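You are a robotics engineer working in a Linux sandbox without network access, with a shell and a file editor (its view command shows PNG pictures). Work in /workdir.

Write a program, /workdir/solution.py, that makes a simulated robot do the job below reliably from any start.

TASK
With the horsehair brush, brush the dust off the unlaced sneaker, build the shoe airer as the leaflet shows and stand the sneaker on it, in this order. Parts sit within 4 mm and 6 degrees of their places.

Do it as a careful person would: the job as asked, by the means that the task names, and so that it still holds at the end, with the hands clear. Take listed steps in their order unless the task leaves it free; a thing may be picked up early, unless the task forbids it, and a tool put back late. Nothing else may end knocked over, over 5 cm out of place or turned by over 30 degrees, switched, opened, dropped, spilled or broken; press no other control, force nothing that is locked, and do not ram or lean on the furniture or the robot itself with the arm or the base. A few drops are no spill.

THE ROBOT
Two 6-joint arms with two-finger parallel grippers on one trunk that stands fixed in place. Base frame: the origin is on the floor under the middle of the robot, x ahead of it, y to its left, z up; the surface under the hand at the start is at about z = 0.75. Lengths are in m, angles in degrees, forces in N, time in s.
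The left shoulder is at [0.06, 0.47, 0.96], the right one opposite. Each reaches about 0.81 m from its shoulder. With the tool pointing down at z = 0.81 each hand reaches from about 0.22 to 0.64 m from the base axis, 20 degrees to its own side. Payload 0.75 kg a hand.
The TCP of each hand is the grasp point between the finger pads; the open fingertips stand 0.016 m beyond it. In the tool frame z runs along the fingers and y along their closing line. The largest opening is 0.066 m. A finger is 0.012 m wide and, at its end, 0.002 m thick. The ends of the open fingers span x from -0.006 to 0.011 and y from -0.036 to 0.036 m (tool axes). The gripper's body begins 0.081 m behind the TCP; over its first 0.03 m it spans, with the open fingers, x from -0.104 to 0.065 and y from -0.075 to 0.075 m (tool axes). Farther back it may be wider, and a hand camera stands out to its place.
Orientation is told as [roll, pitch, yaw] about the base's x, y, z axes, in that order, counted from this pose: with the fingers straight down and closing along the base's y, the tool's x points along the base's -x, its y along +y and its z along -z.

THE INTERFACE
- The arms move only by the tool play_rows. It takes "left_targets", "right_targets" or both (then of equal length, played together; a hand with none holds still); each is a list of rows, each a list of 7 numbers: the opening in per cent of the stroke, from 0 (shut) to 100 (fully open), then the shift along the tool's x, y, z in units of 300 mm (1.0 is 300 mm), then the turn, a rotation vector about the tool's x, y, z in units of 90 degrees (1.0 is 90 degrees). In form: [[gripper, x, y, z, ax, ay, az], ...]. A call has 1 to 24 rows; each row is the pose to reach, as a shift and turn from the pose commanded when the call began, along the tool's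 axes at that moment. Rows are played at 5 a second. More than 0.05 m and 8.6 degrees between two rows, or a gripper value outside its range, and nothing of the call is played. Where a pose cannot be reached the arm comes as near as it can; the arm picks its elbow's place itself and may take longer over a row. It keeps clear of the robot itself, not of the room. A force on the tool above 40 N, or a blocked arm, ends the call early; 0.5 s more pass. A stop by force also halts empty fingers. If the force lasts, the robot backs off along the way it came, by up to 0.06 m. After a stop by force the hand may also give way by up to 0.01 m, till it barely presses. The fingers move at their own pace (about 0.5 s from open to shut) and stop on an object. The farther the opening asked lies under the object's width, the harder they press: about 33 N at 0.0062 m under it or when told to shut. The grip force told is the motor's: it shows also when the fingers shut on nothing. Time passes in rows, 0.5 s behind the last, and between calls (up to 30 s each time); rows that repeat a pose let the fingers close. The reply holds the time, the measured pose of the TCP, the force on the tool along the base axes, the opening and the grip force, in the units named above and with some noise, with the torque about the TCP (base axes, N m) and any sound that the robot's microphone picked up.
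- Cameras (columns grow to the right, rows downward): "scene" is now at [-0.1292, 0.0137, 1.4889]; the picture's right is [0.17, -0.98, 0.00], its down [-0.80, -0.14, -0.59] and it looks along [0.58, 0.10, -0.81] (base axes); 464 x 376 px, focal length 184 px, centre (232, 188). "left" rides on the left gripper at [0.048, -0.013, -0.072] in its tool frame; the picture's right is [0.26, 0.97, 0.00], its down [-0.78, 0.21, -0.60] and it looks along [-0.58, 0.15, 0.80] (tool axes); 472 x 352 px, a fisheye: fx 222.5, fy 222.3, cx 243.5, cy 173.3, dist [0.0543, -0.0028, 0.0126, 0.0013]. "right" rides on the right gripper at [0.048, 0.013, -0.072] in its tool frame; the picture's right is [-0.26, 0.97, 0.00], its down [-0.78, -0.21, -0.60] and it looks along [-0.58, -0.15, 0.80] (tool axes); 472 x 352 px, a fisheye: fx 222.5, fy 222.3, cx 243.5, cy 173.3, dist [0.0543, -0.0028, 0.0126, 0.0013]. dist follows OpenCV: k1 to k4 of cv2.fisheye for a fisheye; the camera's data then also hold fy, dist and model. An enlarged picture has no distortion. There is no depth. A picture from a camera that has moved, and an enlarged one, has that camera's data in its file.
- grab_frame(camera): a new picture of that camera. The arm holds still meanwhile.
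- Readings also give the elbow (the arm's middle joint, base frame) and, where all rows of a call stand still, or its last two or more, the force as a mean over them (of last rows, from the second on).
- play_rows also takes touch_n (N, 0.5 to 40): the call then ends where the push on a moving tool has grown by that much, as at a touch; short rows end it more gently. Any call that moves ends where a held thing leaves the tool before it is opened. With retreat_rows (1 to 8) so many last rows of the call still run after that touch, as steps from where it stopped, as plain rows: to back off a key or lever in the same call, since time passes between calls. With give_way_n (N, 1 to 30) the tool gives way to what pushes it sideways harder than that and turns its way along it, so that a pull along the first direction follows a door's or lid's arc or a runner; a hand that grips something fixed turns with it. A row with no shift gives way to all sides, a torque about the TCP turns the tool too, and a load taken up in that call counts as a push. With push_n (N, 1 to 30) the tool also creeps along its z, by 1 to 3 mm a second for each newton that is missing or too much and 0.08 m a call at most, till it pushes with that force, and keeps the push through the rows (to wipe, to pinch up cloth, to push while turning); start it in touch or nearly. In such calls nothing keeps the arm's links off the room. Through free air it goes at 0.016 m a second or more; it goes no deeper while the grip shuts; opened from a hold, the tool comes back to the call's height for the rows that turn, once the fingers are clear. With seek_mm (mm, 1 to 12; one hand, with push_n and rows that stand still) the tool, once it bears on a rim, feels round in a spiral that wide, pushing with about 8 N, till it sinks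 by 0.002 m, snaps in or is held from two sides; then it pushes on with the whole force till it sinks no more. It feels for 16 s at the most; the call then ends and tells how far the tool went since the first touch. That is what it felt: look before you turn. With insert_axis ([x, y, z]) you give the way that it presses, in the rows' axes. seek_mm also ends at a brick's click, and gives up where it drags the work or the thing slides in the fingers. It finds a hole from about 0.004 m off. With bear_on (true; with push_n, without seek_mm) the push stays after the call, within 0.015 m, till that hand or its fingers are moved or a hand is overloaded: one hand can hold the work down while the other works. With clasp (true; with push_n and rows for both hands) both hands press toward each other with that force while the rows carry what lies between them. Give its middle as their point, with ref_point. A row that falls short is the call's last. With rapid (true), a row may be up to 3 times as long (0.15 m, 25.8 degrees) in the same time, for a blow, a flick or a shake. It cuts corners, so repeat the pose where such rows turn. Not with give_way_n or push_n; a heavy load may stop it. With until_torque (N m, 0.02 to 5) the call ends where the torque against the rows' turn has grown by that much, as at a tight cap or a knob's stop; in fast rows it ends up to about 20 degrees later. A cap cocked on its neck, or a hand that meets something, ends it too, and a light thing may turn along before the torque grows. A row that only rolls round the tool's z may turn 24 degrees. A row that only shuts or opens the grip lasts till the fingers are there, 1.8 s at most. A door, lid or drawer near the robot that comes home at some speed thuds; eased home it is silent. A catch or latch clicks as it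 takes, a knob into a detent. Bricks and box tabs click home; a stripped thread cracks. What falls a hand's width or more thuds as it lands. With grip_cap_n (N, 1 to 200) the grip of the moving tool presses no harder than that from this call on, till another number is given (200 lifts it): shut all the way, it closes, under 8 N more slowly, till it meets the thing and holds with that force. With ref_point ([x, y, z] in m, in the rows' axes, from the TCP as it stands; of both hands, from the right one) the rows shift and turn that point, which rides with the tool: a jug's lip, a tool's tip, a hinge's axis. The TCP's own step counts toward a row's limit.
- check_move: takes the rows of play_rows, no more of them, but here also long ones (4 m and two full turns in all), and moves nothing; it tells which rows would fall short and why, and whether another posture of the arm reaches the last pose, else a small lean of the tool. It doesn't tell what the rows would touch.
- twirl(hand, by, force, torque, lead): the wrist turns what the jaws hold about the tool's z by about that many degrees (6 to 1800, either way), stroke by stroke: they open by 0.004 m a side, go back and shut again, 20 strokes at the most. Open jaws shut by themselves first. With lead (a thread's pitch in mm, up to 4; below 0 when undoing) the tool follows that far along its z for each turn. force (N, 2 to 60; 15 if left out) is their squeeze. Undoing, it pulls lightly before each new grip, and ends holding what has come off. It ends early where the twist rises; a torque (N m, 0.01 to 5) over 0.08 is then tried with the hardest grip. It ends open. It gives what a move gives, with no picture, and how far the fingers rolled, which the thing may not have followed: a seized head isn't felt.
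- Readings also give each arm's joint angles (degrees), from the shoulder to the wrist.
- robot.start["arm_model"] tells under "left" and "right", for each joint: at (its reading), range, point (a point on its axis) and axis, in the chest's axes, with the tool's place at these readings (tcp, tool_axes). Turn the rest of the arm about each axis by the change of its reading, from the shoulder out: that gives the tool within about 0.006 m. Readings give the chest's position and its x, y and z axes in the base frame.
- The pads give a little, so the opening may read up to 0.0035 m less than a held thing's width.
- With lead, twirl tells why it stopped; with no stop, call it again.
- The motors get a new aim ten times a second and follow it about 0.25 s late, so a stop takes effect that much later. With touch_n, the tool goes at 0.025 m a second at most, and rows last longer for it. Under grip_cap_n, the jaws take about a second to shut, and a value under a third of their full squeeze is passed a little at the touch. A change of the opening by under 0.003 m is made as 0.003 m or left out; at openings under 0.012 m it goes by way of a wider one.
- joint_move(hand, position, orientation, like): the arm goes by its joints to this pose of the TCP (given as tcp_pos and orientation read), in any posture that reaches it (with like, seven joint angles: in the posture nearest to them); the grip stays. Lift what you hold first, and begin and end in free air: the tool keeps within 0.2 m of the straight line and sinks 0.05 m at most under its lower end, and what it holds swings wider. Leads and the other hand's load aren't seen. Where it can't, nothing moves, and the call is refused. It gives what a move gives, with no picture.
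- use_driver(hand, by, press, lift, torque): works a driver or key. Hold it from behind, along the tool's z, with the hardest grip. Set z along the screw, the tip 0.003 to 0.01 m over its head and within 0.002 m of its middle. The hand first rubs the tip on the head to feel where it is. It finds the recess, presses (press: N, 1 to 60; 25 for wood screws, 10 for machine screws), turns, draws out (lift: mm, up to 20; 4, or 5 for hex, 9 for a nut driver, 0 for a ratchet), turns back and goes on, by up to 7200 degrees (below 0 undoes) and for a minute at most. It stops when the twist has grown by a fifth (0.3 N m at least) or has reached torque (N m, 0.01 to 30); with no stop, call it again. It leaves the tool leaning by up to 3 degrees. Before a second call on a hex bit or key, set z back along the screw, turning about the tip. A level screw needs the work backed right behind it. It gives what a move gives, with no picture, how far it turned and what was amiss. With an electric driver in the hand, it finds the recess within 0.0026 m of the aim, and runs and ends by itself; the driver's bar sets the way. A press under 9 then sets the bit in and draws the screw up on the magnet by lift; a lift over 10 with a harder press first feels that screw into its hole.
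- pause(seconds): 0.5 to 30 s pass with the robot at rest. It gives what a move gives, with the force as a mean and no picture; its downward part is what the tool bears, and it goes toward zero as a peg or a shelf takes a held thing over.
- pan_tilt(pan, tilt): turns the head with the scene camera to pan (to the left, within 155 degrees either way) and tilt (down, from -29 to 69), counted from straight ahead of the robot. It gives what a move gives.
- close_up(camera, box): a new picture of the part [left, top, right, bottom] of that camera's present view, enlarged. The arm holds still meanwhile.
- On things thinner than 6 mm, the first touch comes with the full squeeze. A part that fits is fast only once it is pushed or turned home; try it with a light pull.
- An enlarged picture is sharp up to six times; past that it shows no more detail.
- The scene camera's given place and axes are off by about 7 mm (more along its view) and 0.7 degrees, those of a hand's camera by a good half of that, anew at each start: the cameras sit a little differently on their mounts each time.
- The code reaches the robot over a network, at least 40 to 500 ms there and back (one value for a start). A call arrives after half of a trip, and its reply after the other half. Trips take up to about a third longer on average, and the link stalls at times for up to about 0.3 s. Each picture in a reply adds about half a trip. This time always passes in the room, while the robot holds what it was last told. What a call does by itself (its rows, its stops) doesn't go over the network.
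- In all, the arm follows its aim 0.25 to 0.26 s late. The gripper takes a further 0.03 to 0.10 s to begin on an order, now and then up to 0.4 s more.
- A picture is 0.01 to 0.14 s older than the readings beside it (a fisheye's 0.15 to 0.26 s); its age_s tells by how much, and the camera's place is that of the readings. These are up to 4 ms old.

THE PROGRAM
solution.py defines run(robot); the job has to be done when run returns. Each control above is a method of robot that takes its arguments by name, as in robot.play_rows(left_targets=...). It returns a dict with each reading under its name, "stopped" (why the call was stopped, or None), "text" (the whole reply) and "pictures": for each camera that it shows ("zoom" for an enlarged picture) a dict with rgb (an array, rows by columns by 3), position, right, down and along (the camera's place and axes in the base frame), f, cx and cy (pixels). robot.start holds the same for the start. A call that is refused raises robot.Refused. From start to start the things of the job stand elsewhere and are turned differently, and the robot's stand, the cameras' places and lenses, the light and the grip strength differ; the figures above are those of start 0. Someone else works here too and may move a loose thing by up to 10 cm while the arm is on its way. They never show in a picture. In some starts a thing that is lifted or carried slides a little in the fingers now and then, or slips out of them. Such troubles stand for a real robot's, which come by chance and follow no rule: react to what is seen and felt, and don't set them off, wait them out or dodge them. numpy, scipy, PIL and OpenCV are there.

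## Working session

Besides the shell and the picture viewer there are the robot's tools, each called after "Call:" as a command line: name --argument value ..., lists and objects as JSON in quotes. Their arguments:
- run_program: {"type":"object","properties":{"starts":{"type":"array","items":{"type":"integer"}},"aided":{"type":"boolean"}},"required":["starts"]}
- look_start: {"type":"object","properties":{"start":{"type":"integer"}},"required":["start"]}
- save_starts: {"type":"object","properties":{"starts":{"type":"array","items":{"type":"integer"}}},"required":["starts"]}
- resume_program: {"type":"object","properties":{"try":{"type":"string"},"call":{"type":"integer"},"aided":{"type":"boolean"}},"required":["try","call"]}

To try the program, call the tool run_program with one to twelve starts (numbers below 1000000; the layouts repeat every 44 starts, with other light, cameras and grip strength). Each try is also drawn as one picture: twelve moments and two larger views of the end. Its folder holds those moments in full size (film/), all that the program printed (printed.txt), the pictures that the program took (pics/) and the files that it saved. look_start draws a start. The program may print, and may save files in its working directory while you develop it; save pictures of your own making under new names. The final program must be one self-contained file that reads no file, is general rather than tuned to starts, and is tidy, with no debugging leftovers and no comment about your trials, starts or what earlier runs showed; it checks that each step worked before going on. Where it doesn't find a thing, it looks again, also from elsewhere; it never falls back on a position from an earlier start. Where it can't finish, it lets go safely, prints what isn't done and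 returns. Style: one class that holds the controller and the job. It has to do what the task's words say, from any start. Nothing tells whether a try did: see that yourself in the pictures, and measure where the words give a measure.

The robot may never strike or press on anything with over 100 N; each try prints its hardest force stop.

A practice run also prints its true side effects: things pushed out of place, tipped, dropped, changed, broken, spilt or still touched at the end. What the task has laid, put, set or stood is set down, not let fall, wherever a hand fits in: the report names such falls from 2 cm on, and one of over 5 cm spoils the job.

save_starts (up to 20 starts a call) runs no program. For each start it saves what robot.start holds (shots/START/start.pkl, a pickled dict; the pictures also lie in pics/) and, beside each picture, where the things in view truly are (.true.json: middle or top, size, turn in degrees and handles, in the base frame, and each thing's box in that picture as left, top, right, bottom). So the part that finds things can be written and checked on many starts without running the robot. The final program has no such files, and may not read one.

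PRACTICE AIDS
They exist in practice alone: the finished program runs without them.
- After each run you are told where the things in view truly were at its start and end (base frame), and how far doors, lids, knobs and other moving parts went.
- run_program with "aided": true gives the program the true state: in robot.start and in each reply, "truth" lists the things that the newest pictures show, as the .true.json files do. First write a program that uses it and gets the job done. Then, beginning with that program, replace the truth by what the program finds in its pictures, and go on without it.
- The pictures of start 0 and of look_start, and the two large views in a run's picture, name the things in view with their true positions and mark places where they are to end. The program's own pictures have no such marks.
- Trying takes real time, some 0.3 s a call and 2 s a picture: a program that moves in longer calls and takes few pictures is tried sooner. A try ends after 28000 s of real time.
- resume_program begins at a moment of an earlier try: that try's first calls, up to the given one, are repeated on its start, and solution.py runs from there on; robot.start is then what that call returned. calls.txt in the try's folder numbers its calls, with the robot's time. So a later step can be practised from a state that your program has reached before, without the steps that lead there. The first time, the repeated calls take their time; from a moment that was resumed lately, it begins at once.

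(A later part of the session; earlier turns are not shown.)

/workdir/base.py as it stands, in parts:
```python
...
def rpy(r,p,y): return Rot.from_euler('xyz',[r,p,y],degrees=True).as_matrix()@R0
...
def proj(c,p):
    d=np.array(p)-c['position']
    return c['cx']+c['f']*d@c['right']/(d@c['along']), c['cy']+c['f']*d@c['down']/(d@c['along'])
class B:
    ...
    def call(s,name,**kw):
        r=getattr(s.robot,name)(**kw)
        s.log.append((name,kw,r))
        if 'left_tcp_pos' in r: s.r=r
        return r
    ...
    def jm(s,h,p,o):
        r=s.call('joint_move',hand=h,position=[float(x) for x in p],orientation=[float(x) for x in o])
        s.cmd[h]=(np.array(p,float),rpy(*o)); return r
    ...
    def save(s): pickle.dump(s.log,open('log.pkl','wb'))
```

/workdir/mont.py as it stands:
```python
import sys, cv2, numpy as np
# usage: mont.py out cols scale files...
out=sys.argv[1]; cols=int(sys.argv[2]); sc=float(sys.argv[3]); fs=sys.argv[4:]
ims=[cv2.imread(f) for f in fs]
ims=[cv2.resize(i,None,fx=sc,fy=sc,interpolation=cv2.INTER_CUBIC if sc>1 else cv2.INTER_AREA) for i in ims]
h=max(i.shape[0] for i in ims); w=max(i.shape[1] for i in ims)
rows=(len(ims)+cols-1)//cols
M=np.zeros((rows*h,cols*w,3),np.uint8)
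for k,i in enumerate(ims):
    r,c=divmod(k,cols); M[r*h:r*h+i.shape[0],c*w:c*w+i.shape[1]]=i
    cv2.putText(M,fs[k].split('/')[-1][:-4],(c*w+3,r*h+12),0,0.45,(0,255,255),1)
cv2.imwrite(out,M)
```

Call:
run_program --starts '[2]' --aided true

```text
start 2: the program ran to its end; ended at 75 s after 90 calls; force stops 0; side effects: none; picture: runs/005_start2/film.png
truly, at the start (base frame, m): horsehair brush middle [0.543, -0.002, 0.771], turned -105.0 degrees; unlaced sneaker middle [0.558, 0.239, 0.814], turned -89.0 degrees; notched airer side middle [0.315, 0.36, 0.794], turned -90.0 degrees; notched airer side middle [0.415, 0.36, 0.794], turned -90.0 degrees; heel stop middle [0.365, -0.3, 0.777], turned -90.0 degrees; airer slat middle [0.365, -0.257, 0.763], turned -90.0 degrees; airer slat middle [0.365, -0.214, 0.763], turned -90.0 degrees; airer slat middle [0.365, -0.171, 0.763], turned -90.0 degrees; airer slat middle [0.365, -0.128, 0.763], turned -90.0 degrees; airer slat middle [0.365, -0.085, 0.763], turned -90.0 degrees; airer foot middle [0.365, 0.085, 0.765], turned -90.0 degrees; airer parts board middle [0.365, 0.085, 0.759], turned -90.0 degrees; shoe stacker middle [0.641, -0.195, 0.824], turned -92.0 degrees; laced sneaker middle [0.632, -0.193, 0.805], turned 6.0 degrees; tin lid middle [0.58, -0.385, 0.767], turned -80.0 degrees; small spray bottle trigger middle [0.525, -0.515, 0.93], turned to -0.0 degrees (shut 0.0, open 20.0)
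truly, at the end (base frame, m): horsehair brush middle [0.543, -0.002, 0.771], turned -105.0 degrees; unlaced sneaker middle [0.558, 0.239, 0.814], turned -89.0 degrees; notched airer side middle [0.315, 0.36, 0.794], turned -90.0 degrees; notched airer side middle [0.415, 0.36, 0.794], turned -90.0 degrees; heel stop middle [0.365, -0.3, 0.777], turned -90.0 degrees; airer slat middle [0.365, -0.257, 0.763], turned -90.0 degrees; airer slat middle [0.365, -0.214, 0.763], turned -90.0 degrees; airer slat middle [0.365, -0.171, 0.763], turned -90.0 degrees; airer slat middle [0.365, -0.128, 0.763], turned -90.0 degrees; airer slat middle [0.365, -0.085, 0.763], turned -90.0 degrees; airer foot middle [0.365, 0.085, 0.765], turned -90.0 degrees; airer parts board middle [0.365, 0.085, 0.759], turned -90.0 degrees; shoe stacker middle [0.641, -0.195, 0.824], turned -92.0 degrees; laced sneaker middle [0.632, -0.193, 0.805], turned 6.0 degrees; microfibre cloth middle [0.72, -0.047, 0.762], its own corners [[0.652, -0.101, 0.757], [0.732, 0.015, 0.768], [0.836, -0.024, 0.752], [0.696, 0.041, 0.768]], 44% lying open
truly, parts that move: small spray bottle trigger turns from 0 (shut) to 20 (open) degrees: -0 at the start, -0 to -0 on the way, -0 at the end
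] p-cmd [ -2.    1.3 -11.1] rot-cmd [ 1.1  0.7 -0. ] F [2.0, -4.4, -0.4] w 0.066 0.1 
ax2 +1 left t 58.6 p [332.8  86.7 858.2] p-cmd [ -2.2   1.7 -11.8] rot-cmd [ 1.3  0.9 -0. ] F [1.7, -1.8, -2.0] w 0.066 0.1 
ax2 +1 left t 59.5 p [332.7  87.  858.2] p-cmd [ -2.3   2.  -12.8] rot-cmd [ 1.3  0.9 -0. ] F [3.5, -3.9, -1.6] w 0.066 0.1 
ax2 +1 left t 60.3 p [332.6  87.1 858.3] p-cmd [ -2.4   2.1 -13.7] rot-cmd [ 1.3  0.9 -0. ] F [2.6, -4.6, -1.1] w 0.066 0.0 
ax2 +1 left t 61.2 p [332.1  88.1 858.4] p-cmd [ -2.9   3.1 -14.6] rot-cmd [ 1.6  1.1 -0. ] F [1.9, -2.5, -2.6] w 0.066 0.0 
ax2 -1 left t 62.0 p [332.2  88.1 858.6] p-cmd [ -2.8   3.1 -13.4] rot-cmd [ 1.6  1.1 -0. ] F [1.3, -2.6, -1.1] w 0.066 0.0 
ax2 -1 left t 62.9 p [332.3  87.9 858.6] p-cmd [ -2.7   2.9 -12.4] rot-cmd [ 1.5  1.1 -0. ] F [3.5, -6.1, -1.0] w 0.066 0.0 
ax2 -1 left t 63.7 p [332.5  87.7 858.6] p-cmd [ -2.5   2.7 -11.4] rot-cmd [ 1.4  1.  -0. ] F [3.0, -5.4, -0.2] w 0.066 0.2 
ax2 -1 left t 64.5 p [332.3  87.5 858.6] p-cmd [ -2.7   2.5 -10.4] rot-cmd [1.4 0.9 0.1] F [3.6, -4.2, 0.2] w 0.066 0.0 
ax2 -1 left t 65.4 p [332.5  87.2 858.6] p-cmd [-2.5  2.2 -9.4] rot-cmd [1.3 0.9 0.1] F [3.5, -3.1, 0.1] w 0.066 0.1 
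ax2 -1 left t 66.3 p [332.4  87.3 858.5] p-cmd [-2.6  2.3 -8.5] rot-cmd [1.3 0.9 0.1] F [1.4, -3.3, 0.9] w 0.066 0.0 
ax2 -1 left t 67.1 p [332.9  87.  858.1] p-cmd [-2.1  2.  -7.9] rot-cmd [1.1 0.7 0.1] F [2.4, -4.0, 0.8] w 0.066 0.0 
ax2 -1 left t 68.0 p [332.9  86.9 857.9] p-cmd [-2.1  1.9 -7.1] rot-cmd [1.  0.7 0.1] F [1.6, -3.3, 0.7] w 0.066 0.0 
ax2 -1 left t 68.8 p [333.2  86.5 857.8] p-cmd [-1.8  1.5 -6.2] rot-cmd [0.9 0.6 0.1] F [2.5, -1.9, 1.7] w 0.066 0.2 
ax2 -1 left t 69.7 p [333.1  86.6 857.7] p-cmd [-1.9  1.6 -5.3] rot-cmd [0.9 0.6 0.1] F [2.6, -1.7, 1.8] w 0.066 0.1 
ax2 -1 left t 70.5 p [333.4  86.3 857.4] p-cmd [-1.6  1.3 -4.6] rot-cmd [0.8 0.5 0.1] F [2.0, -2.7, 2.4] w 0.066 0.1 
ax2 -1 left t 71.4 p [333.2  86.7 856.1] p-cmd [-1.8  1.7 -4.9] rot-cmd [0.8 0.6 0.1] F [2.4, -2.9, 1.4] w 0.066 0.1 
ax2 +1 left t 72.2 p [333.2  86.8 855.9] p-cmd [-1.8  1.8 -6.1] rot-cmd [0.9 0.6 0.1] F [-0.2, -0.9, 0.5] w 0.066 0.2 
ax2 +1 left t 73.1 p [333.2  86.8 855.9] p-cmd [-1.8  1.8 -7.1] rot-cmd [0.9 0.6 0.1] F [0.4, -0.3, 0.1] w 0.066 0.0 
ax2 +1 left t 73.9 p [333.2  86.9 855.8] p-cmd [-1.8  1.9 -8.2] rot-cmd [0.9 0.6 0.1] F [-0.7, 0.5, 0.6] w 0.066 0.0 
ax2 +1 left t 74.8 p [332.7  87.4 856. ] p-cmd [-2.3  2.4 -9. ] rot-cmd [1.  0.7 0.1] F [-1.1, 1.5, -2.1] w 0.066 0.2
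```

```bash
cd /workdir; ls runs/005_start2 runs/005_start2/pics | tr '\n' ' '; grep -v -E '^(left_|right_|chest|head|clock)' runs/005_start2/printed.txt | cut -c1-200 | head -62; python3 mont.py tmp/a.png 3 1.3 runs/005_start2/pics/0{0[1-9],1?}_{zoom,left}.png 2>&1 | tail -1
```

```text
runs/005_start2: calls.txt film film.png log.pkl pics printed.txt solution.py  runs/005_start2/pics: 000_left.json 000_left.png 000_right.json 000_right.png 000_scene.json 000_scene.png 004_scene.json 004_scene.png 005_zoom.json 005_zoom.png 006_zoom.json 006_zoom.png 007_zoom.json 007_zoom.png 008_zoom.json 008_zoom.png 010_scene.json 010_scene.png 011_zoom.json 011_zoom.png 013_left.json 013_left.png 015_left.json 015_left.png 018_left.json 018_left.png 019_zoom.json 019_zoom.png  left t 2.1 p [ 300.8  498.8 1046.1] p-cmd [ 0.8 -1.2 -3.9] rot-cmd [-0.1  1.1  0.1] F [5.7, -0.7, 2.6] w 0.066 0.0 
 right t 3.5 p [ 151.1 -148.  1042.7] p-cmd [ 1.1  2.  -7.3] rot-cmd [-1.1  0.4  0.1] F [2.2, 7.0, 2.0] w 0.066 0.0 
left joints allow a turn about the tool's z of: [190.0, -150.0]
 left t 9.8 p [334.  361.9 934.2] p-cmd [-1.   1.9 -0.8] rot-cmd [ 0.4  0.6 -0.1] F [-1.4, 0.5, 1.4] w 0.066 0.1 
 left t 11.9 p [331.2 188.  910.6] p-cmd [-3.8  3.  -4.4] rot-cmd [ 0.8  0.6 -0.2] F [-3.5, 3.9, -1.2] w 0.066 0.0 
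 left t 13.5 p [332.8  89.  859.3] p-cmd [-2.2  4.  -5.7] rot-cmd [ 0.9  0.5 -0.2] F [-5.2, 7.2, -0.1] w 0.066 0.0 
2.09 times; it has an f, cx and cy of its own {'position': array([0.2854, 0.0755, 0.9309]), 'right': array([-0.252 ,  0.9675,  0.018 ]), 'down': array([0.7818, 0.1926, 0.593 ]), 'along': array([ 0.570
ax0 +1 left t 14.8 p [333.3  88.1 858.8] p-cmd [-2.7  3.1 -6.2] rot-cmd [ 0.9  0.5 -0.2] F [-4.8, 8.1, 1.0] w 0.066 0.0 
ax0 +1 left t 15.6 p [333.4  88.  858.4] p-cmd [-3.6  3.  -6.6] rot-cmd [ 1.   0.5 -0.2] F [-4.6, 6.5, 0.3] w 0.066 0.0 
ax0 +1 left t 16.4 p [334.8  88.  859. ] p-cmd [-3.2  3.  -6. ] rot-cmd [ 0.9  0.5 -0. ] F [-5.1, 7.2, -0.1] w 0.066 0.0 
ax0 +1 left t 17.3 p [335.6  88.5 859. ] p-cmd [-3.4  3.5 -6. ] rot-cmd [ 0.9  0.5 -0. ] F [-5.5, 5.9, 0.9] w 0.066 0.1 
ax0 +1 left t 18.1 p [336.3  88.8 859. ] p-cmd [-3.7  3.8 -6. ] rot-cmd [0.9 0.5 0.1] F [-4.8, 5.4, 0.8] w 0.066 0.1 
ax0 +1 left t 19.0 p [337.6  88.7 858.6] p-cmd [-3.4  3.7 -6.4] rot-cmd [0.9 0.5 0.1] F [-5.0, 6.8, -0.5] w 0.066 0.1 
ax0 +1 left t 19.8 p [338.8  88.2 858.3] p-cmd [-3.2  3.2 -6.7] rot-cmd [ 0.9  0.6 -0. ] F [-5.2, 6.3, -0.2] w 0.066 0.0 
ax0 +1 left t 20.6 p [338.9  88.1 858.4] p-cmd [-4.1  3.1 -6.6] rot-cmd [0.9 0.6 0.1] F [-5.5, 6.3, 0.1] w 0.066 0.1 
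ax0 -1 left t 21.5 p [339.1  87.9 858.8] p-cmd [-2.9  2.9 -6.2] rot-cmd [0.9 0.6 0.1] F [-5.5, 7.0, 0.5] w 0.066 0.1 
ax0 -1 left t 22.3 p [339.2  87.9 858.8] p-cmd [-1.8  2.9 -6.2] rot-cmd [0.9 0.6 0.1] F [-3.4, 3.6, 0.9] w 0.066 0.1 
ax0 -1 left t 23.2 p [339.2  87.9 858.8] p-cmd [-0.8  2.9 -6.2] rot-cmd [0.9 0.6 0.1] F [-1.2, 2.8, 0.3] w 0.066 0.1 
ax0 -1 left t 24.0 p [339.1  87.9 858.7] p-cmd [ 0.1  2.9 -6.3] rot-cmd [0.9 0.6 0.1] F [1.1, -2.4, 1.5] w 0.066 0.0 
ax0 -1 left t 24.9 p [338.2  87.8 858.1] p-cmd [ 0.2  2.8 -6.9] rot-cmd [ 1.   0.6 -0. ] F [2.6, -2.5, 2.0] w 0.066 0.1 
ax0 -1 left t 25.7 p [337.1  88.1 857.6] p-cmd [ 0.1  3.1 -7.4] rot-cmd [ 1.1  0.7 -0. ] F [3.6, -4.0, 1.3] w 0.066 0.0 
ax0 -1 left t 26.6 p [335.9  88.2 856.6] p-cmd [-0.1  3.2 -8.4] rot-cmd [ 1.2  0.8 -0. ] F [4.0, -4.4, 0.8] w 0.066 0.1 
ax0 -1 left t 27.4 p [334.4  89.1 855. ] p-cmd [ -0.6   4.1 -10. ] rot-cmd [ 1.4  0.9 -0. ] F [3.9, -5.0, 0.3] w 0.066 0.2 
ax0 -1 left t 28.2 p [333.4  88.5 854.8] p-cmd [ -0.6   3.5 -10.2] rot-cmd [ 1.4  0.9 -0. ] F [5.1, -5.3, -0.4] w 0.066 0.0 
ax0 -1 left t 29.1 p [332.   88.9 854.1] p-cmd [ -1.    3.9 -10.9] rot-cmd [ 1.5  1.  -0. ] F [4.5, -6.6, -0.8] w 0.066 0.1 
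ax0 -1 left t 29.9 p [331.4  89.6 852.8] p-cmd [ -0.6   4.6 -12.2] rot-cmd [ 1.6  1.1 -0. ] F [5.1, -7.1, -0.8] w 0.066 0.1 
ax0 -1 left t 30.8 p [330.3  89.1 852.8] p-cmd [ -0.7   4.1 -12.2] rot-cmd [ 1.6  1.1 -0. ] F [5.3, -6.1, -1.0] w 0.066 0.0 
ax0 +1 left t 31.6 p [330.4  88.9 852.8] p-cmd [ -1.6   3.9 -12.2] rot-cmd [ 1.6  1.  -0. ] F [2.7, -5.0, -0.5] w 0.066 0.1 
ax0 +1 left t 32.5 p [330.4  88.9 852.8] p-cmd [ -2.6   3.9 -12.2] rot-cmd [ 1.5  1.  -0. ] F [0.2, -1.4, -1.7] w 0.066 0.3 
ax0 +1 left t 33.3 p [330.5  88.9 852.9] p-cmd [ -3.5   3.9 -12.1] rot-cmd [ 1.5  1.  -0. ] F [1.5, -1.8, -1.3] w 0.066 0.1 
ax0 +1 left t 34.2 p [331.   88.6 853.5] p-cmd [ -4.    3.6 -11.5] rot-cmd [ 1.4  0.9 -0. ] F [-2.9, 3.5, -1.3] w 0.066 0.2 
ax1 +1 left t 35.0 p [331.5  88.9 853.7] p-cmd [ -3.5   2.9 -11.3] rot-cmd [ 1.4  0.9 -0. ] F [1.6, -2.7, -1.5] w 0.066 0.0 
ax1 +1 left t 35.8 p [331.7  89.1 853.7] p-cmd [ -3.3   2.1 -11.3] rot-cmd [ 1.4  0.9 -0. ] F [3.5, -4.5, 0.3] w 0.066 0.1 
ax1 +1 left t 36.7 p [332.8  89.9 853.7] p-cmd [ -2.2   1.9 -11.3] rot-cmd [1.4 0.9 0.1] F [3.7, -5.5, -0.1] w 0.066 0.0 
ax1 +1 left t 37.5 p [332.2  90.6 852.5] p-cmd [ -2.8   1.6 -12.5] rot-cmd [1.5 1.  0.1] F [3.6, -6.7, -1.4] w 0.066 0.2 
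ax1 +1 left t 38.4 p [332.2  92.3 851.2] p-cmd [ -2.8   2.3 -13.8] rot-cmd [1.6 1.1 0.1] F [6.1, -7.6, -0.6] w 0.066 0.1 
ax1 +1 left t 39.2 p [331.6  94.3 849.1] p-cmd [ -3.4   3.3 -15.9] rot-cmd [1.8 1.2 0.1] F [5.4, -7.9, -1.1] w 0.066 0.0 
ax1 +1 left t 40.0 p [331.9  94.7 849. ] p-cmd [ -3.1   2.7 -16. ] rot-cmd [1.8 1.2 0.1] F [5.4, -8.0, -2.6] w 0.066 0.0 
ax1 +1 left t 40.9 p [331.4  95.7 848.3] p-cmd [ -3.6   2.7 -16.7] rot-cmd [1.9 1.3 0.1] F [5.1, -8.7, -2.4] w 0.066 0.0 
ax1 -1 left t 41.7 p [331.4  95.8 848.4] p-cmd [ -3.6   3.8 -16.6] rot-cmd [1.9 1.3 0.1] F [3.3, -5.3, -2.3] w 0.066 0.0 
ax1 -1 left t 42.5 p [331.5  95.8 848.6] p-cmd [ -3.5   4.8 -16.4] rot-cmd [1.9 1.3 0.1] F [2.8, -2.9, -3.6] w 0.066 0.0 
ax1 -1 left t 43.4 p [331.4  95.5 849.1] p-cmd [ -3.6   5.5 -15.9] rot-cmd [1.8 1.3 0.1] F [-1.3, 1.5, -2.8] w 0.066 0.0 
ax1 -1 left t 44.2 p [331.5  95.4 849.4] p-cmd [ -3.5   6.4 -15.6] rot-cmd [1.8 1.2 0.1] F [-0.7, 1.4, -3.1] w 0.066 0.0 
ax1 -1 left t 45.1 p [332.7  93.8 851.2] p-cmd [ -2.3   5.8 -13.8] rot-cmd [1.6 1.1 0.1] F [-2.4, 2.9, -2.3] w 0.066 0.1 
ax1 -1 left t 45.9 p [333.2  92.8 852.5] p-cmd [ -1.8   5.8 -12.5] rot-cmd [ 1.5  1.  -0. ] F [-2.5, 2.5, -1.6] w 0.066 0.1 
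ax1 -1 left t 46.8 p [333.7  92.  853.8] p-cmd [ -1.3   6.  -11.2] rot-cmd [ 1.4  1.  -0. ] F [-2.3, 3.2, -1.5] w 0.066 0.0 
ax1 -1 left t 47.6 p [333.6  89.8 855.2] p-cmd [-1.4  4.8 -9.8] rot-cmd [ 1.2  0.8 -0. ] F [-2.9, 5.4, -1.1] w 0.066 0.0 
ax1 -1 left t 48.4 p [333.4  88.9 855.8] p-cmd [-1.6  4.9 -9.2] rot-cmd [ 1.1  0.7 -0. ] F [-2.9, 5.5, -1.1] w 0.066 0.1 
ax1 -1 left t 49.3 p [333.6  88.  856.9] p-cmd [-1.4  5.  -8.1] rot-cmd [ 1.   0.7 -0. ] F [-5.2, 6.3, 0.9] w 0.066 0.0 
ax1 -1 left t 50.1 p [333.5  86.5 858.2] p-cmd [-1.5  4.5 -6.8] rot-cmd [ 0.9  0.6 -0. ] F [-5.3, 6.3, 0.1] w 0.066 0.0 
ax1 -1 left t 51.0 p [333.8  85.  858.7] p-cmd [-1.2  4.  -6.3] rot-cmd [ 0.9  0.6 -0. ] F [-4.7, 6.6, 0.2] w 0.066 0.0 
ax1 +1 left t 51.8 p [333.8  84.9 858.8] p-cmd [-1.2  2.9 -6.2] rot-cmd [ 0.9  0.6 -0. ] F [-4.0, 4.4, 0.6] w 0.066 0.1 
ax1 +1 left t 52.7 p [333.9  84.8 858.7] p-cmd [-1.1  1.8 -6.3] rot-cmd [ 0.9  0.6 -0. ] F [-1.1, 2.6, 0.9] w 0.066 0.1 
ax1 +1 left t 53.5 p [333.8  84.9 858.7] p-cmd [-1.2  0.9 -6.3] rot-cmd [ 0.9  0.6 -0. ] F [1.6, -1.7, 0.0] w 0.066 0.1 
ax1 +1 left t 54.4 p [333.7  85.1 858.4] p-cmd [-1.3  0.1 -6.6] rot-cmd [ 0.9  0.6 -0. ] F [3.2, -3.6, 1.8] w 0.066 0.0 
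ax2 +1 left t 55.2 p [333.6  85.2 858.3] p-cmd [-1.4  0.2 -7.7] rot-cmd [ 1.   0.6 -0. ] F [2.1, -3.9, 0.7] w 0.066 0.1 
ax2 +1 left t 56.1 p [333.5  85.4 858.2] p-cmd [-1.5  0.4 -8.8] rot-cmd [ 1.   0.7 -0. ] F [2.4, -5.1, -0.1] w 0.066 0.2 
ax2 +1 left t 56.9 p [333.4  85.5 858.2] p-cmd [-1.6  0.5 -9.8] rot-cmd [ 1.   0.7 -0. ] F [2.4, -3.5, -0.8] w 0.066 0.1 
ax2 +1 left t 57.8 p [333.   86.3 857.9] p-cmd [ -2.    1.3 -11.1] rot-cmd [ 1.1  0.7 -0. ] F [2.0, -4.4, -0.4] w 0.066 0.1 
ax2 +1 left t 58.6 p [332.8  86.7 858.2] p-cmd [ -2.2   1.7 -11.8] rot-cmd [ 1.3  0.9 -0. ] F [1.7, -1.8, -2.0] w 0.066 0.1 
ax2 +1 left t 59.5 p [332.7  87.  858.2] p-cmd [ -2.3   2.  -12.8] rot-cmd [ 1.3  0.9 -0. ] F [3.5, -3.9, -1.6] w 0.066 0.1 
ax2 +1 left t 60.3 p [332.6  87.1 858.3] p-cmd [ -2.4   2.1 -13.7] rot-cmd [ 1.3  0.9 -0. ] F [2.6, -4.6, -1.1] w 0.066 0.0 
```

View /workdir/tmp/a.png

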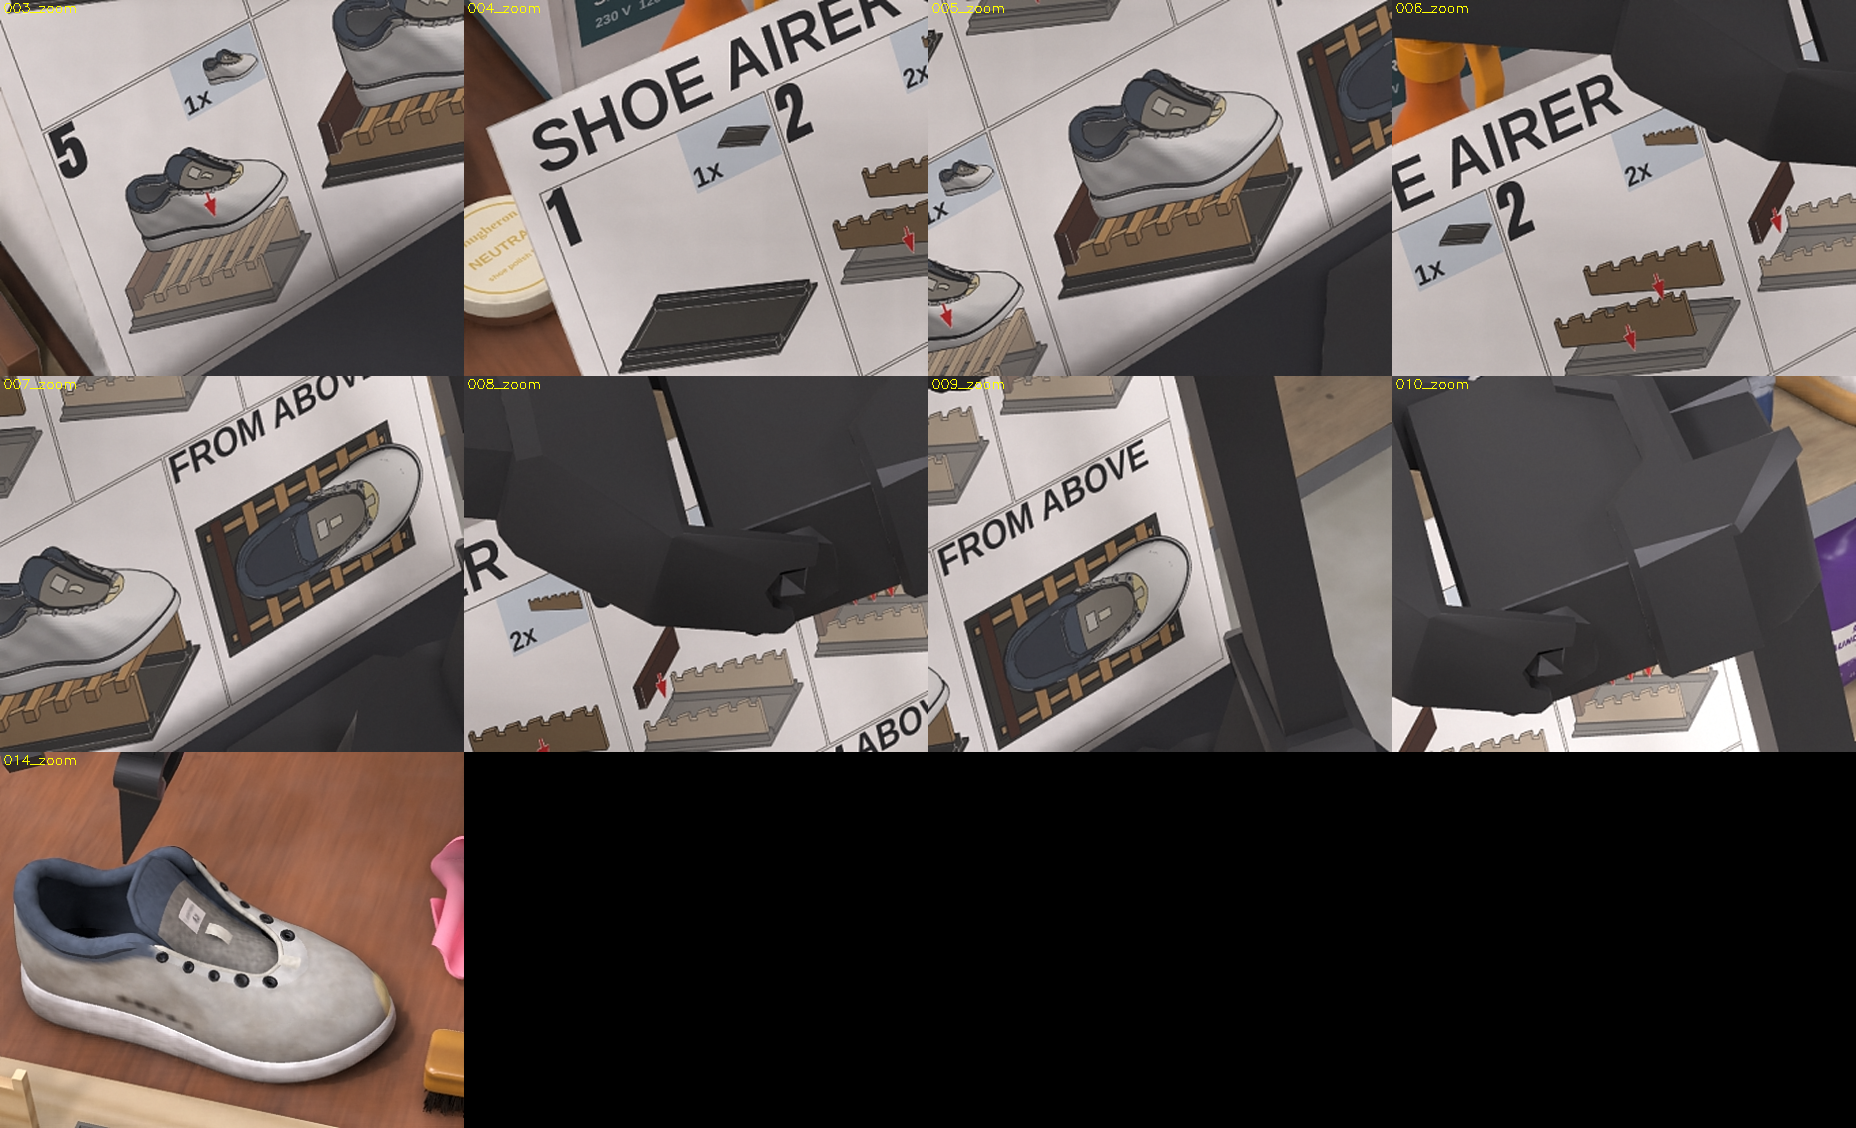

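```bash
cd /workdir; P=runs/005_start2/pics; python3 mont.py tmp/a.png 3 1.3 $P/00[5-8]_zoom.png $P/011_zoom.png $P/01[358]_left.png $P/019_zoom.png; cat $P/019_zoom.json $P/018_left.json; cat runs/005_start2/calls.txt | head -22 | tr '\n' ';'
```

```text
{"position": [0.2854, 0.0755, 0.9309], "right": [-0.252, 0.9675, 0.018], "down": [0.7818, 0.1926, 0.593], "along": [0.5703, 0.1635, -0.805], "f": 466.1, "cx": 255.8, "cy": 291.5, "age_s": 0.193}{"position": [0.2854, 0.0756, 0.9309], "right": [-0.2519, 0.9675, 0.018], "down": [0.7818, 0.1926, 0.593], "along": [0.5703, 0.1635, -0.805], "f": 222.5, "cx": 243.5, "cy": 173.3, "fy": 222.3, "dist": [0.0543, -0.0028, 0.0126, 0.0013], "model": "fisheye", "age_s": 0.194}1 2.1 s joint_move;2 3.5 s joint_move;3 4.7 s pan_tilt;4 4.8 s grab_frame;5 5.1 s close_up;6 5.2 s close_up;7 5.5 s close_up;8 5.7 s close_up;9 7.4 s pan_tilt;10 7.5 s grab_frame;11 7.7 s close_up;12 9.8 s play_rows;13 9.9 s grab_frame;14 11.9 s play_rows;15 12.0 s grab_frame;16 13.5 s play_rows;17 13.6 s grab_frame;18 13.8 s close_up;19 14.8 s play_rows;20 15.6 s play_rows;21 16.4 s play_rows;22 17.3 s play_rows;
```

View /workdir/tmp/a.png

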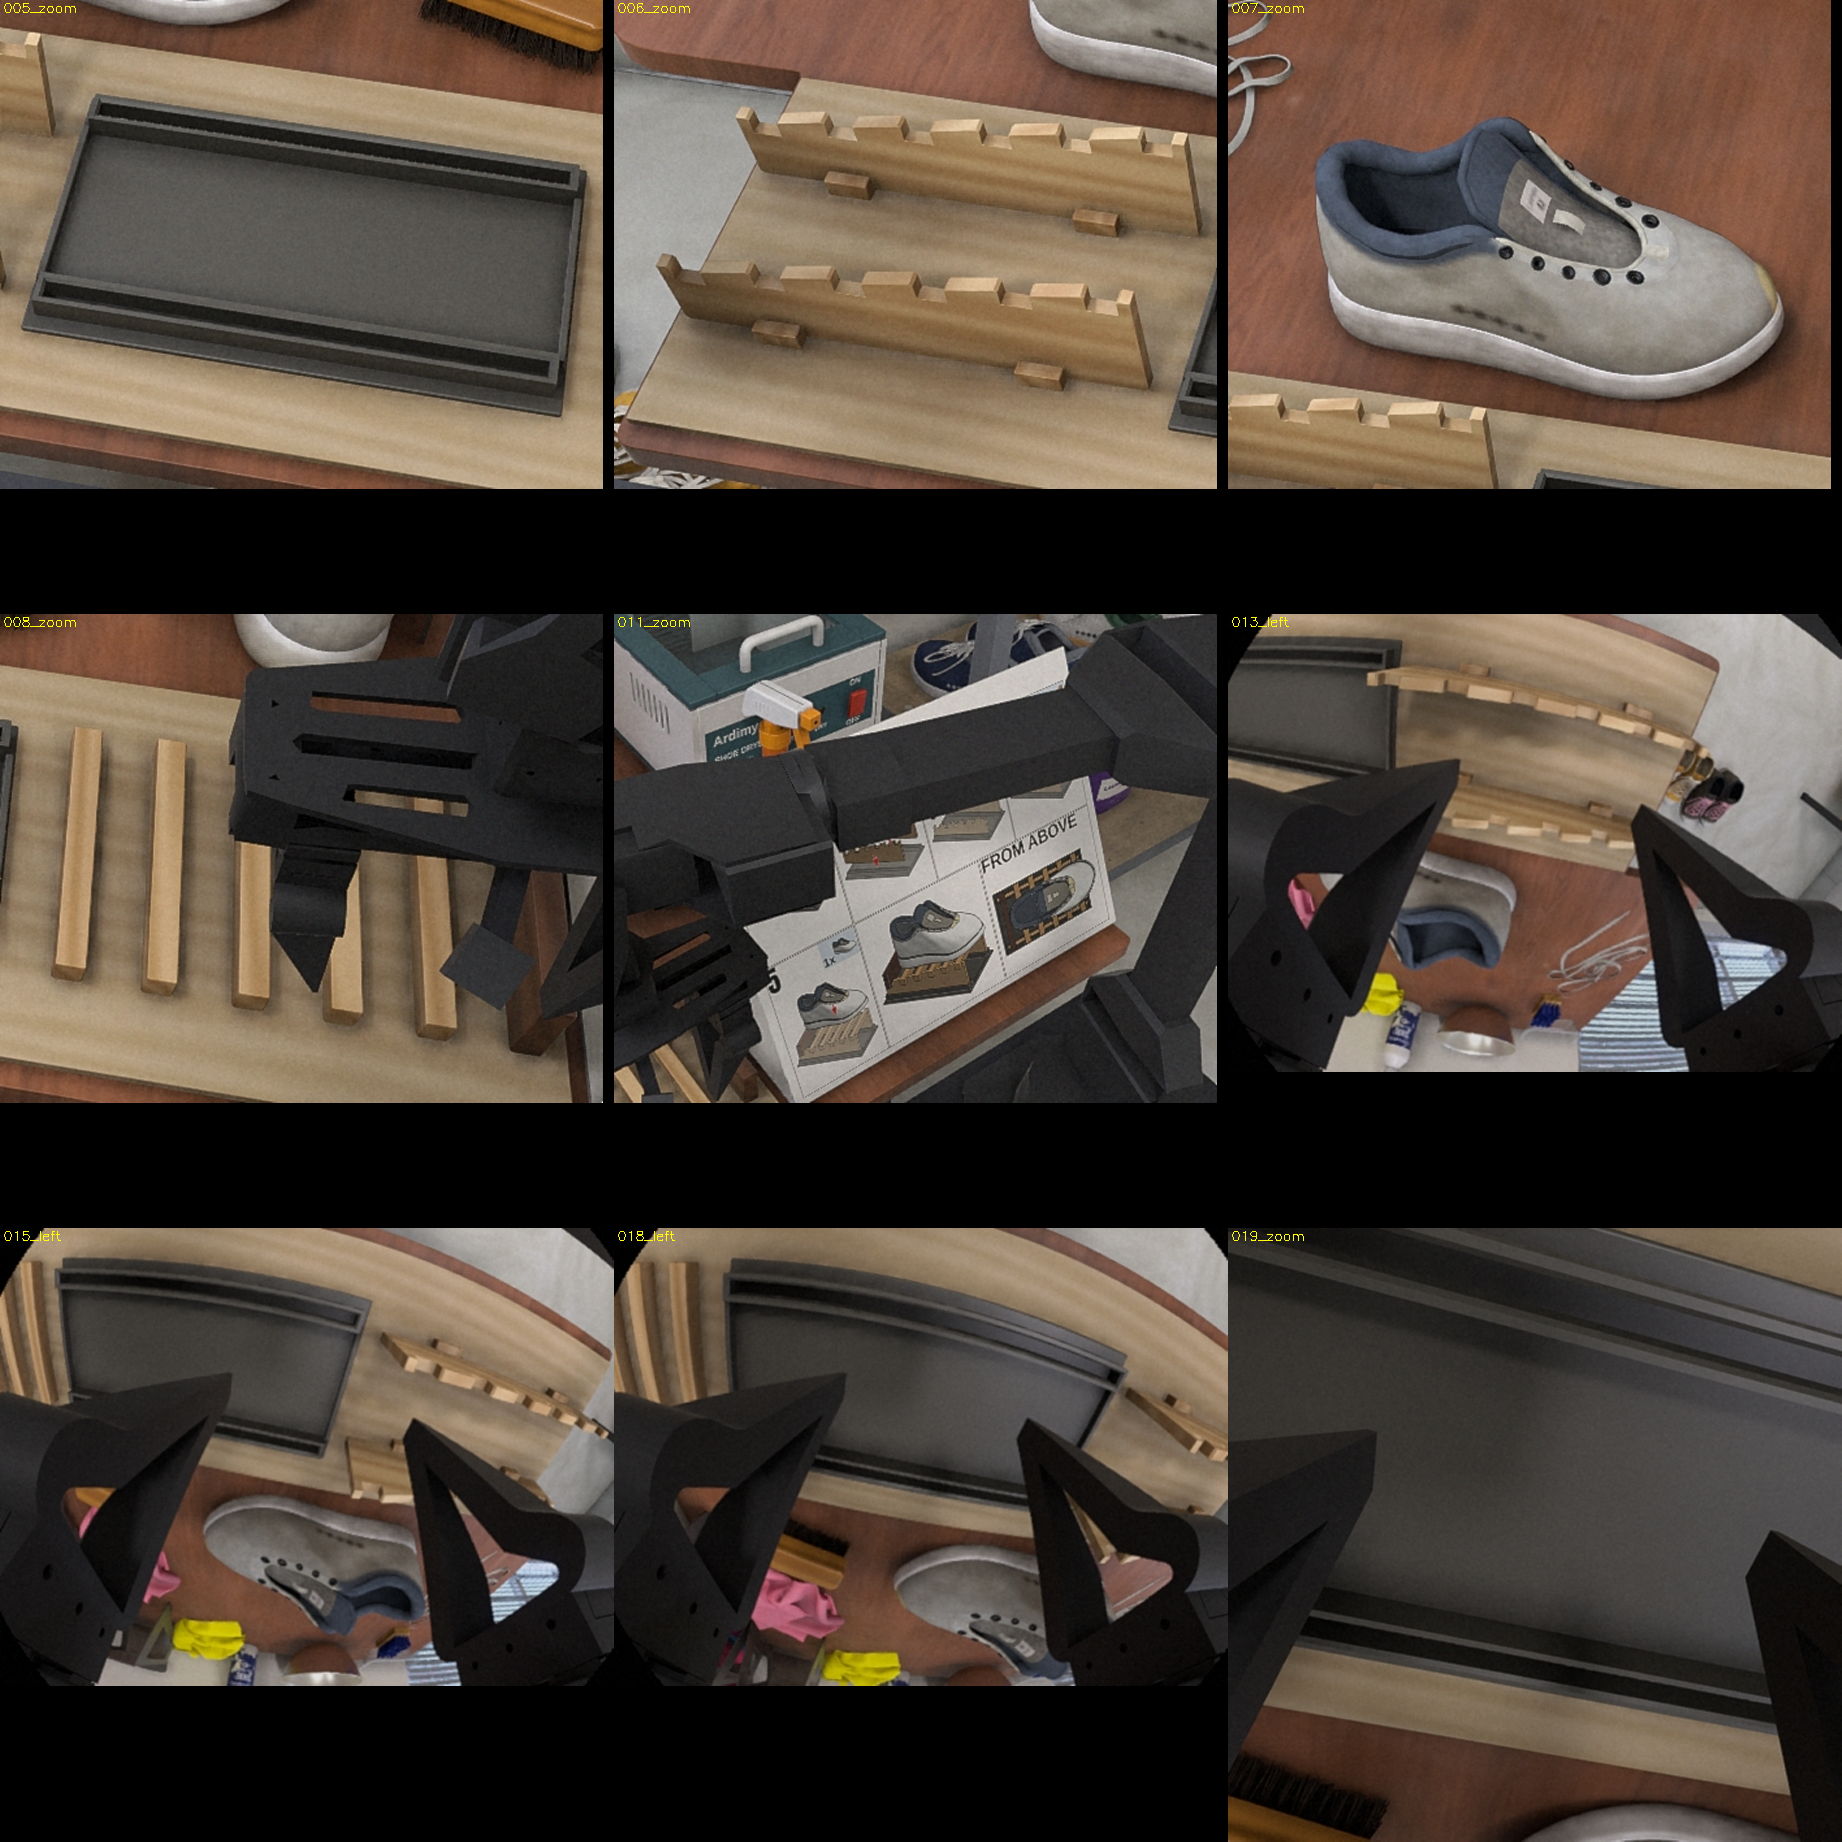

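```bash
cd /workdir; cat > kin.py <<'E'
import numpy as np
from scipy.spatial.transform import Rotation as Rot
def rotv(w):
    t=np.linalg.norm(w)
    if t<1e-12: return np.eye(3)
    x,y,z=w/t; K=np.array([[0,-z,y],[z,0,-x],[-y,x,0]])
    return np.eye(3)+np.sin(t)*K+(1-np.cos(t))*K@K
class Kin:
    def __init__(s,start,h):
        m=start['arm_model'][h]; I=[0,1,3,4,5,6]
        c=np.array(start['chest position'])
        s.at=np.radians(np.array(m['at'])[I]); s.pt=np.array(m['point'])[I]+c; s.ax=np.array(m['axis'])[I]
        s.ax/=np.linalg.norm(s.ax,axis=1)[:,None]
        s.rng=np.radians(np.array(m['range'])[I]); s.tcp=np.array(m['tcp'])+c
        u,_,v=np.linalg.svd(np.array(m['tool_axes']).T); s.R=u@v
    def fk(s,q,jac=False):
        R=np.eye(3); t=np.zeros(3); P=[];A=[]
        for j in range(6):
            P.append(R@s.pt[j]+t); A.append(R@s.ax[j])
            Rj=rotv(s.ax[j]*(q[j]-s.at[j])); t=t+R@(s.pt[j]-Rj@s.pt[j]); R=R@Rj
        p=R@s.tcp+t
        if jac:
            P=np.array(P);A=np.array(A)
            return p,R@s.R,np.vstack([np.cross(A,p-P).T,A.T]),P
        return p,R@s.R
    def ik(s,p,R,q):
        q=np.array(q,float)
        for _ in range(50):
            a,B,J,_=s.fk(q,True)
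            e=np.r_[p-a,Rot.from_matrix(R@B.T).as_rotvec()]
            if np.abs(e).max()<1e-7: break
            d=np.linalg.solve(J.T@J+1e-6*np.eye(6),J.T@e); q+=d*min(1,0.4/np.abs(d).max())
        return q
E
cat > an1.py <<'E'
import pickle,sys
from base import *; from kin import *
np.set_printoptions(precision=2,suppress=True,linewidth=200)
L=pickle.load(open(sys.argv[1],'rb')); st=L[0][2]; K=Kin(st,'left'); I=[0,1,3,4,5,6]
for n,kw,r in L[1:]:
    if n=='joint_move' and kw['hand']=='left': p=np.array(kw['position']);R=rpy(*kw['orientation'])
    elif n=='play_rows':
        row=np.array(kw['left_targets'][-1]); p=p+R@row[1:4]*.3; R=R@rotv(row[4:]*np.pi/2)
    else: continue
    q=np.radians(np.array(r['left_joint angles'])[I]); a,B=K.fk(q)
    qr=K.ik(np.array(r['left_tcp_pos']),rpy(*r['left_orientation']),q); qc=K.ik(p,R,q)
    print(np.degrees(qr),np.degrees(qr-qc))
print(np.degrees(q-qr),(a-r['left_tcp_pos'])*1000)
E
python3 an1.py runs/005_start2/log.pkl | awk 'NR<=5 || NR%2==0 || NR>76'
```

```text
[ -6.76 -21.23 114.19  -0.04  88.19  -6.7 ] [ 0.33  0.9   0.02 -0.03  0.19  0.43]
[ 21.65  -6.12 121.97  -0.15  64.9   21.57] [-0.17  0.22 -0.07 -0.17  0.55 -0.2 ]
[ 46.18  12.73 102.8   -0.1   65.49  45.98] [ 0.16  0.13  0.75 -0.14  0.11  0.01]
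[54.44 30.16 85.63 -0.09 65.25 54.23] [-0.01  0.31  0.68 -0.13  0.04 -0.16]
[54.46 30.39 85.35 -0.09 65.31 54.25] [ 0.1   0.43  0.57 -0.13  0.02 -0.05]
[54.48 30.49 85.25 -0.16 65.39 54.3 ] [ 0.22  0.43  0.65 -0.2   0.02  0.1 ]
[54.2  30.55 85.03 -0.09 65.47 54.19] [ 0.14  0.28  0.79 -0.13 -0.04  0.19]
[53.99 30.76 84.74 -0.09 65.55 54.08] [ 0.12  0.28  0.87 -0.13 -0.13  0.27]
[53.87 31.03 84.3  -0.01 65.77 53.93] [ 0.2   0.34  0.8  -0.05 -0.06  0.31]
[53.86 31.06 84.17 -0.01 65.88 53.91] [-0.01  0.58  0.3  -0.05  0.2   0.1 ]
[53.87 31.06 84.2  -0.01 65.85 53.92] [-0.2   0.79 -0.04 -0.05  0.34 -0.08]
[54.07 31.05 84.44 -0.05 65.83 54.03] [-0.2   0.99 -0.16 -0.09  0.47 -0.17]
[54.26 31.07 84.96 -0.06 65.65 54.23] [-0.19  1.22  0.   -0.1   0.44 -0.16]
[54.5  31.02 85.25 -0.02 65.56 54.46] [-0.15  1.37 -0.07 -0.06  0.5  -0.14]
[54.65 31.02 85.53  0.01 65.42 54.58] [-0.21  1.57 -0.14 -0.03  0.51 -0.21]
[54.66 30.97 85.61 -0.02 65.24 54.61] [ 0.01  1.32  0.3  -0.06  0.18  0.02]
[54.63 30.93 85.54 -0.04 65.22 54.6 ] [ 0.17  1.07  0.58 -0.08  0.01  0.2 ]
[54.53 30.91 85.52 -0.05 65.25 54.49] [ 0.21  1.34  0.07 -0.09  0.25  0.24]
[54.36 30.94 85.73 -0.02 65.15 54.42] [ 0.19  1.66 -0.22 -0.06  0.37  0.3 ]
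[54.17 30.88 86.58 -0.04 64.73 54.22] [ 0.13  1.88  0.13 -0.09  0.15  0.25]
[54.08 30.82 86.85 -0.02 64.65 54.12] [ 0.19  2.11 -0.08 -0.06  0.27  0.3 ]
[54.06 30.79 86.84 -0.02 64.69 54.1 ] [ 0.03  1.79  0.4  -0.07  0.11  0.13]
[54.1  30.69 86.85 -0.05 64.65 54.15] [-0.08  1.41  0.89 -0.09 -0.14  0.04]
[54.11 30.73 86.1  -0.04 64.99 54.07] [-0.21  1.16  0.64 -0.08 -0.   -0.19]
[54.28 30.74 85.5  -0.02 65.22 54.23] [-0.18  0.88  0.54 -0.06  0.01 -0.16]
[54.39 30.71 85.18  0.03 65.35 54.33] [-0.21  0.57  0.73 -0.01 -0.07 -0.21]
[54.59 30.93 84.43  0.   65.75 54.54] [-0.15  0.49  0.48 -0.04  0.11 -0.14]
[54.6  30.96 84.36  0.01 65.78 54.54] [-0.    0.82 -0.1  -0.04  0.36  0.01]
[54.59 30.93 84.49  0.01 65.69 54.54] [ 0.13  1.07 -0.47 -0.04  0.48  0.15]
[54.58 30.97 84.46  0.03 65.82 54.52] [ 0.12  1.27 -0.36 -0.01  0.31  0.12]
[54.59 30.86 84.71 -0.03 65.75 54.55] [ 0.13  1.33  0.03 -0.07 -0.06  0.16]
[54.55 30.88 84.62  0.02 66.1  54.49] [ 0.1   1.5   0.09 -0.02 -0.01  0.09]
[54.54 30.87 84.61  0.   66.49 54.48] [ 0.08  1.65  0.22 -0.04  0.07  0.08]
[54.51 30.85 84.6   0.07 66.44 54.42] [0.05 1.47 0.06 0.03 0.32 0.03]
[54.58 30.78 84.71 -0.04 66.2  54.64] [ 0.12  1.25  0.03 -0.08  0.38  0.25]
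[54.56 30.78 84.74  0.02 66.09 54.6 ] [ 0.1   1.09 -0.09 -0.02  0.58  0.2 ]
[54.54 30.71 84.97  0.03 65.56 54.57] [ 0.08  0.86  0.01 -0.01  0.35  0.17]
[54.55 30.71 85.02  0.01 65.38 54.59] [ 0.09  0.69 -0.07 -0.03  0.47  0.2 ]
[54.51 30.79 85.22  0.07 65.02 54.53] [ 0.05  0.6  -0.01  0.03  0.41  0.13]
[54.52 30.84 85.17  0.01 65.1  54.57] [ 0.06  0.82  0.07 -0.04  0.19  0.17]
[54.52 30.78 85.25  0.03 65.21 54.56] [ 0.06  0.93  0.29 -0.01  0.    0.16]
[-0.02  0.02  0.05 -0.03 -0.01 -0.06] [ 0.06  0.38 -0.36]
```

```bash
cd /workdir
cat > exp.py <<'E'
def run(robot):
    b=B(robot)
    try: go(b)
    finally: b.save()
def go(b):
    f=np.array(b.T['airer foot'][0]['centre'])
    b.go('right',b.cmd['right'][0]*[1,1,0]+[0,0,1.13])
    b.jm('left',[0.28,0.66,1.08],[0,0,40])
    b.jm('right',[0.33,-0.55,1.13],[0,0,-40])
    b.call('pan_tilt',pan=0,tilt=55)
    c=b.call('grab_frame',camera='scene')['pictures']['scene']
    def zoom(p,w=39):
        u,v=proj(c,p); return b.call('close_up',camera='scene',box=[u-w,v-w*.81,u+w,v+w*.81])
    zoom(f+[0.08,0,0],125)
    zoom(f+[0,0,0]); zoom(f+[0,0.275,0.02]); zoom(f+[0.03,-0.275,0.02],45); zoom(b.T['unlaced sneaker'][0]['centre']); zoom(b.T['horsehair brush'][0]['centre'])
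E
cat base.py exp.py > solution.py
```

```text
(no output)
```

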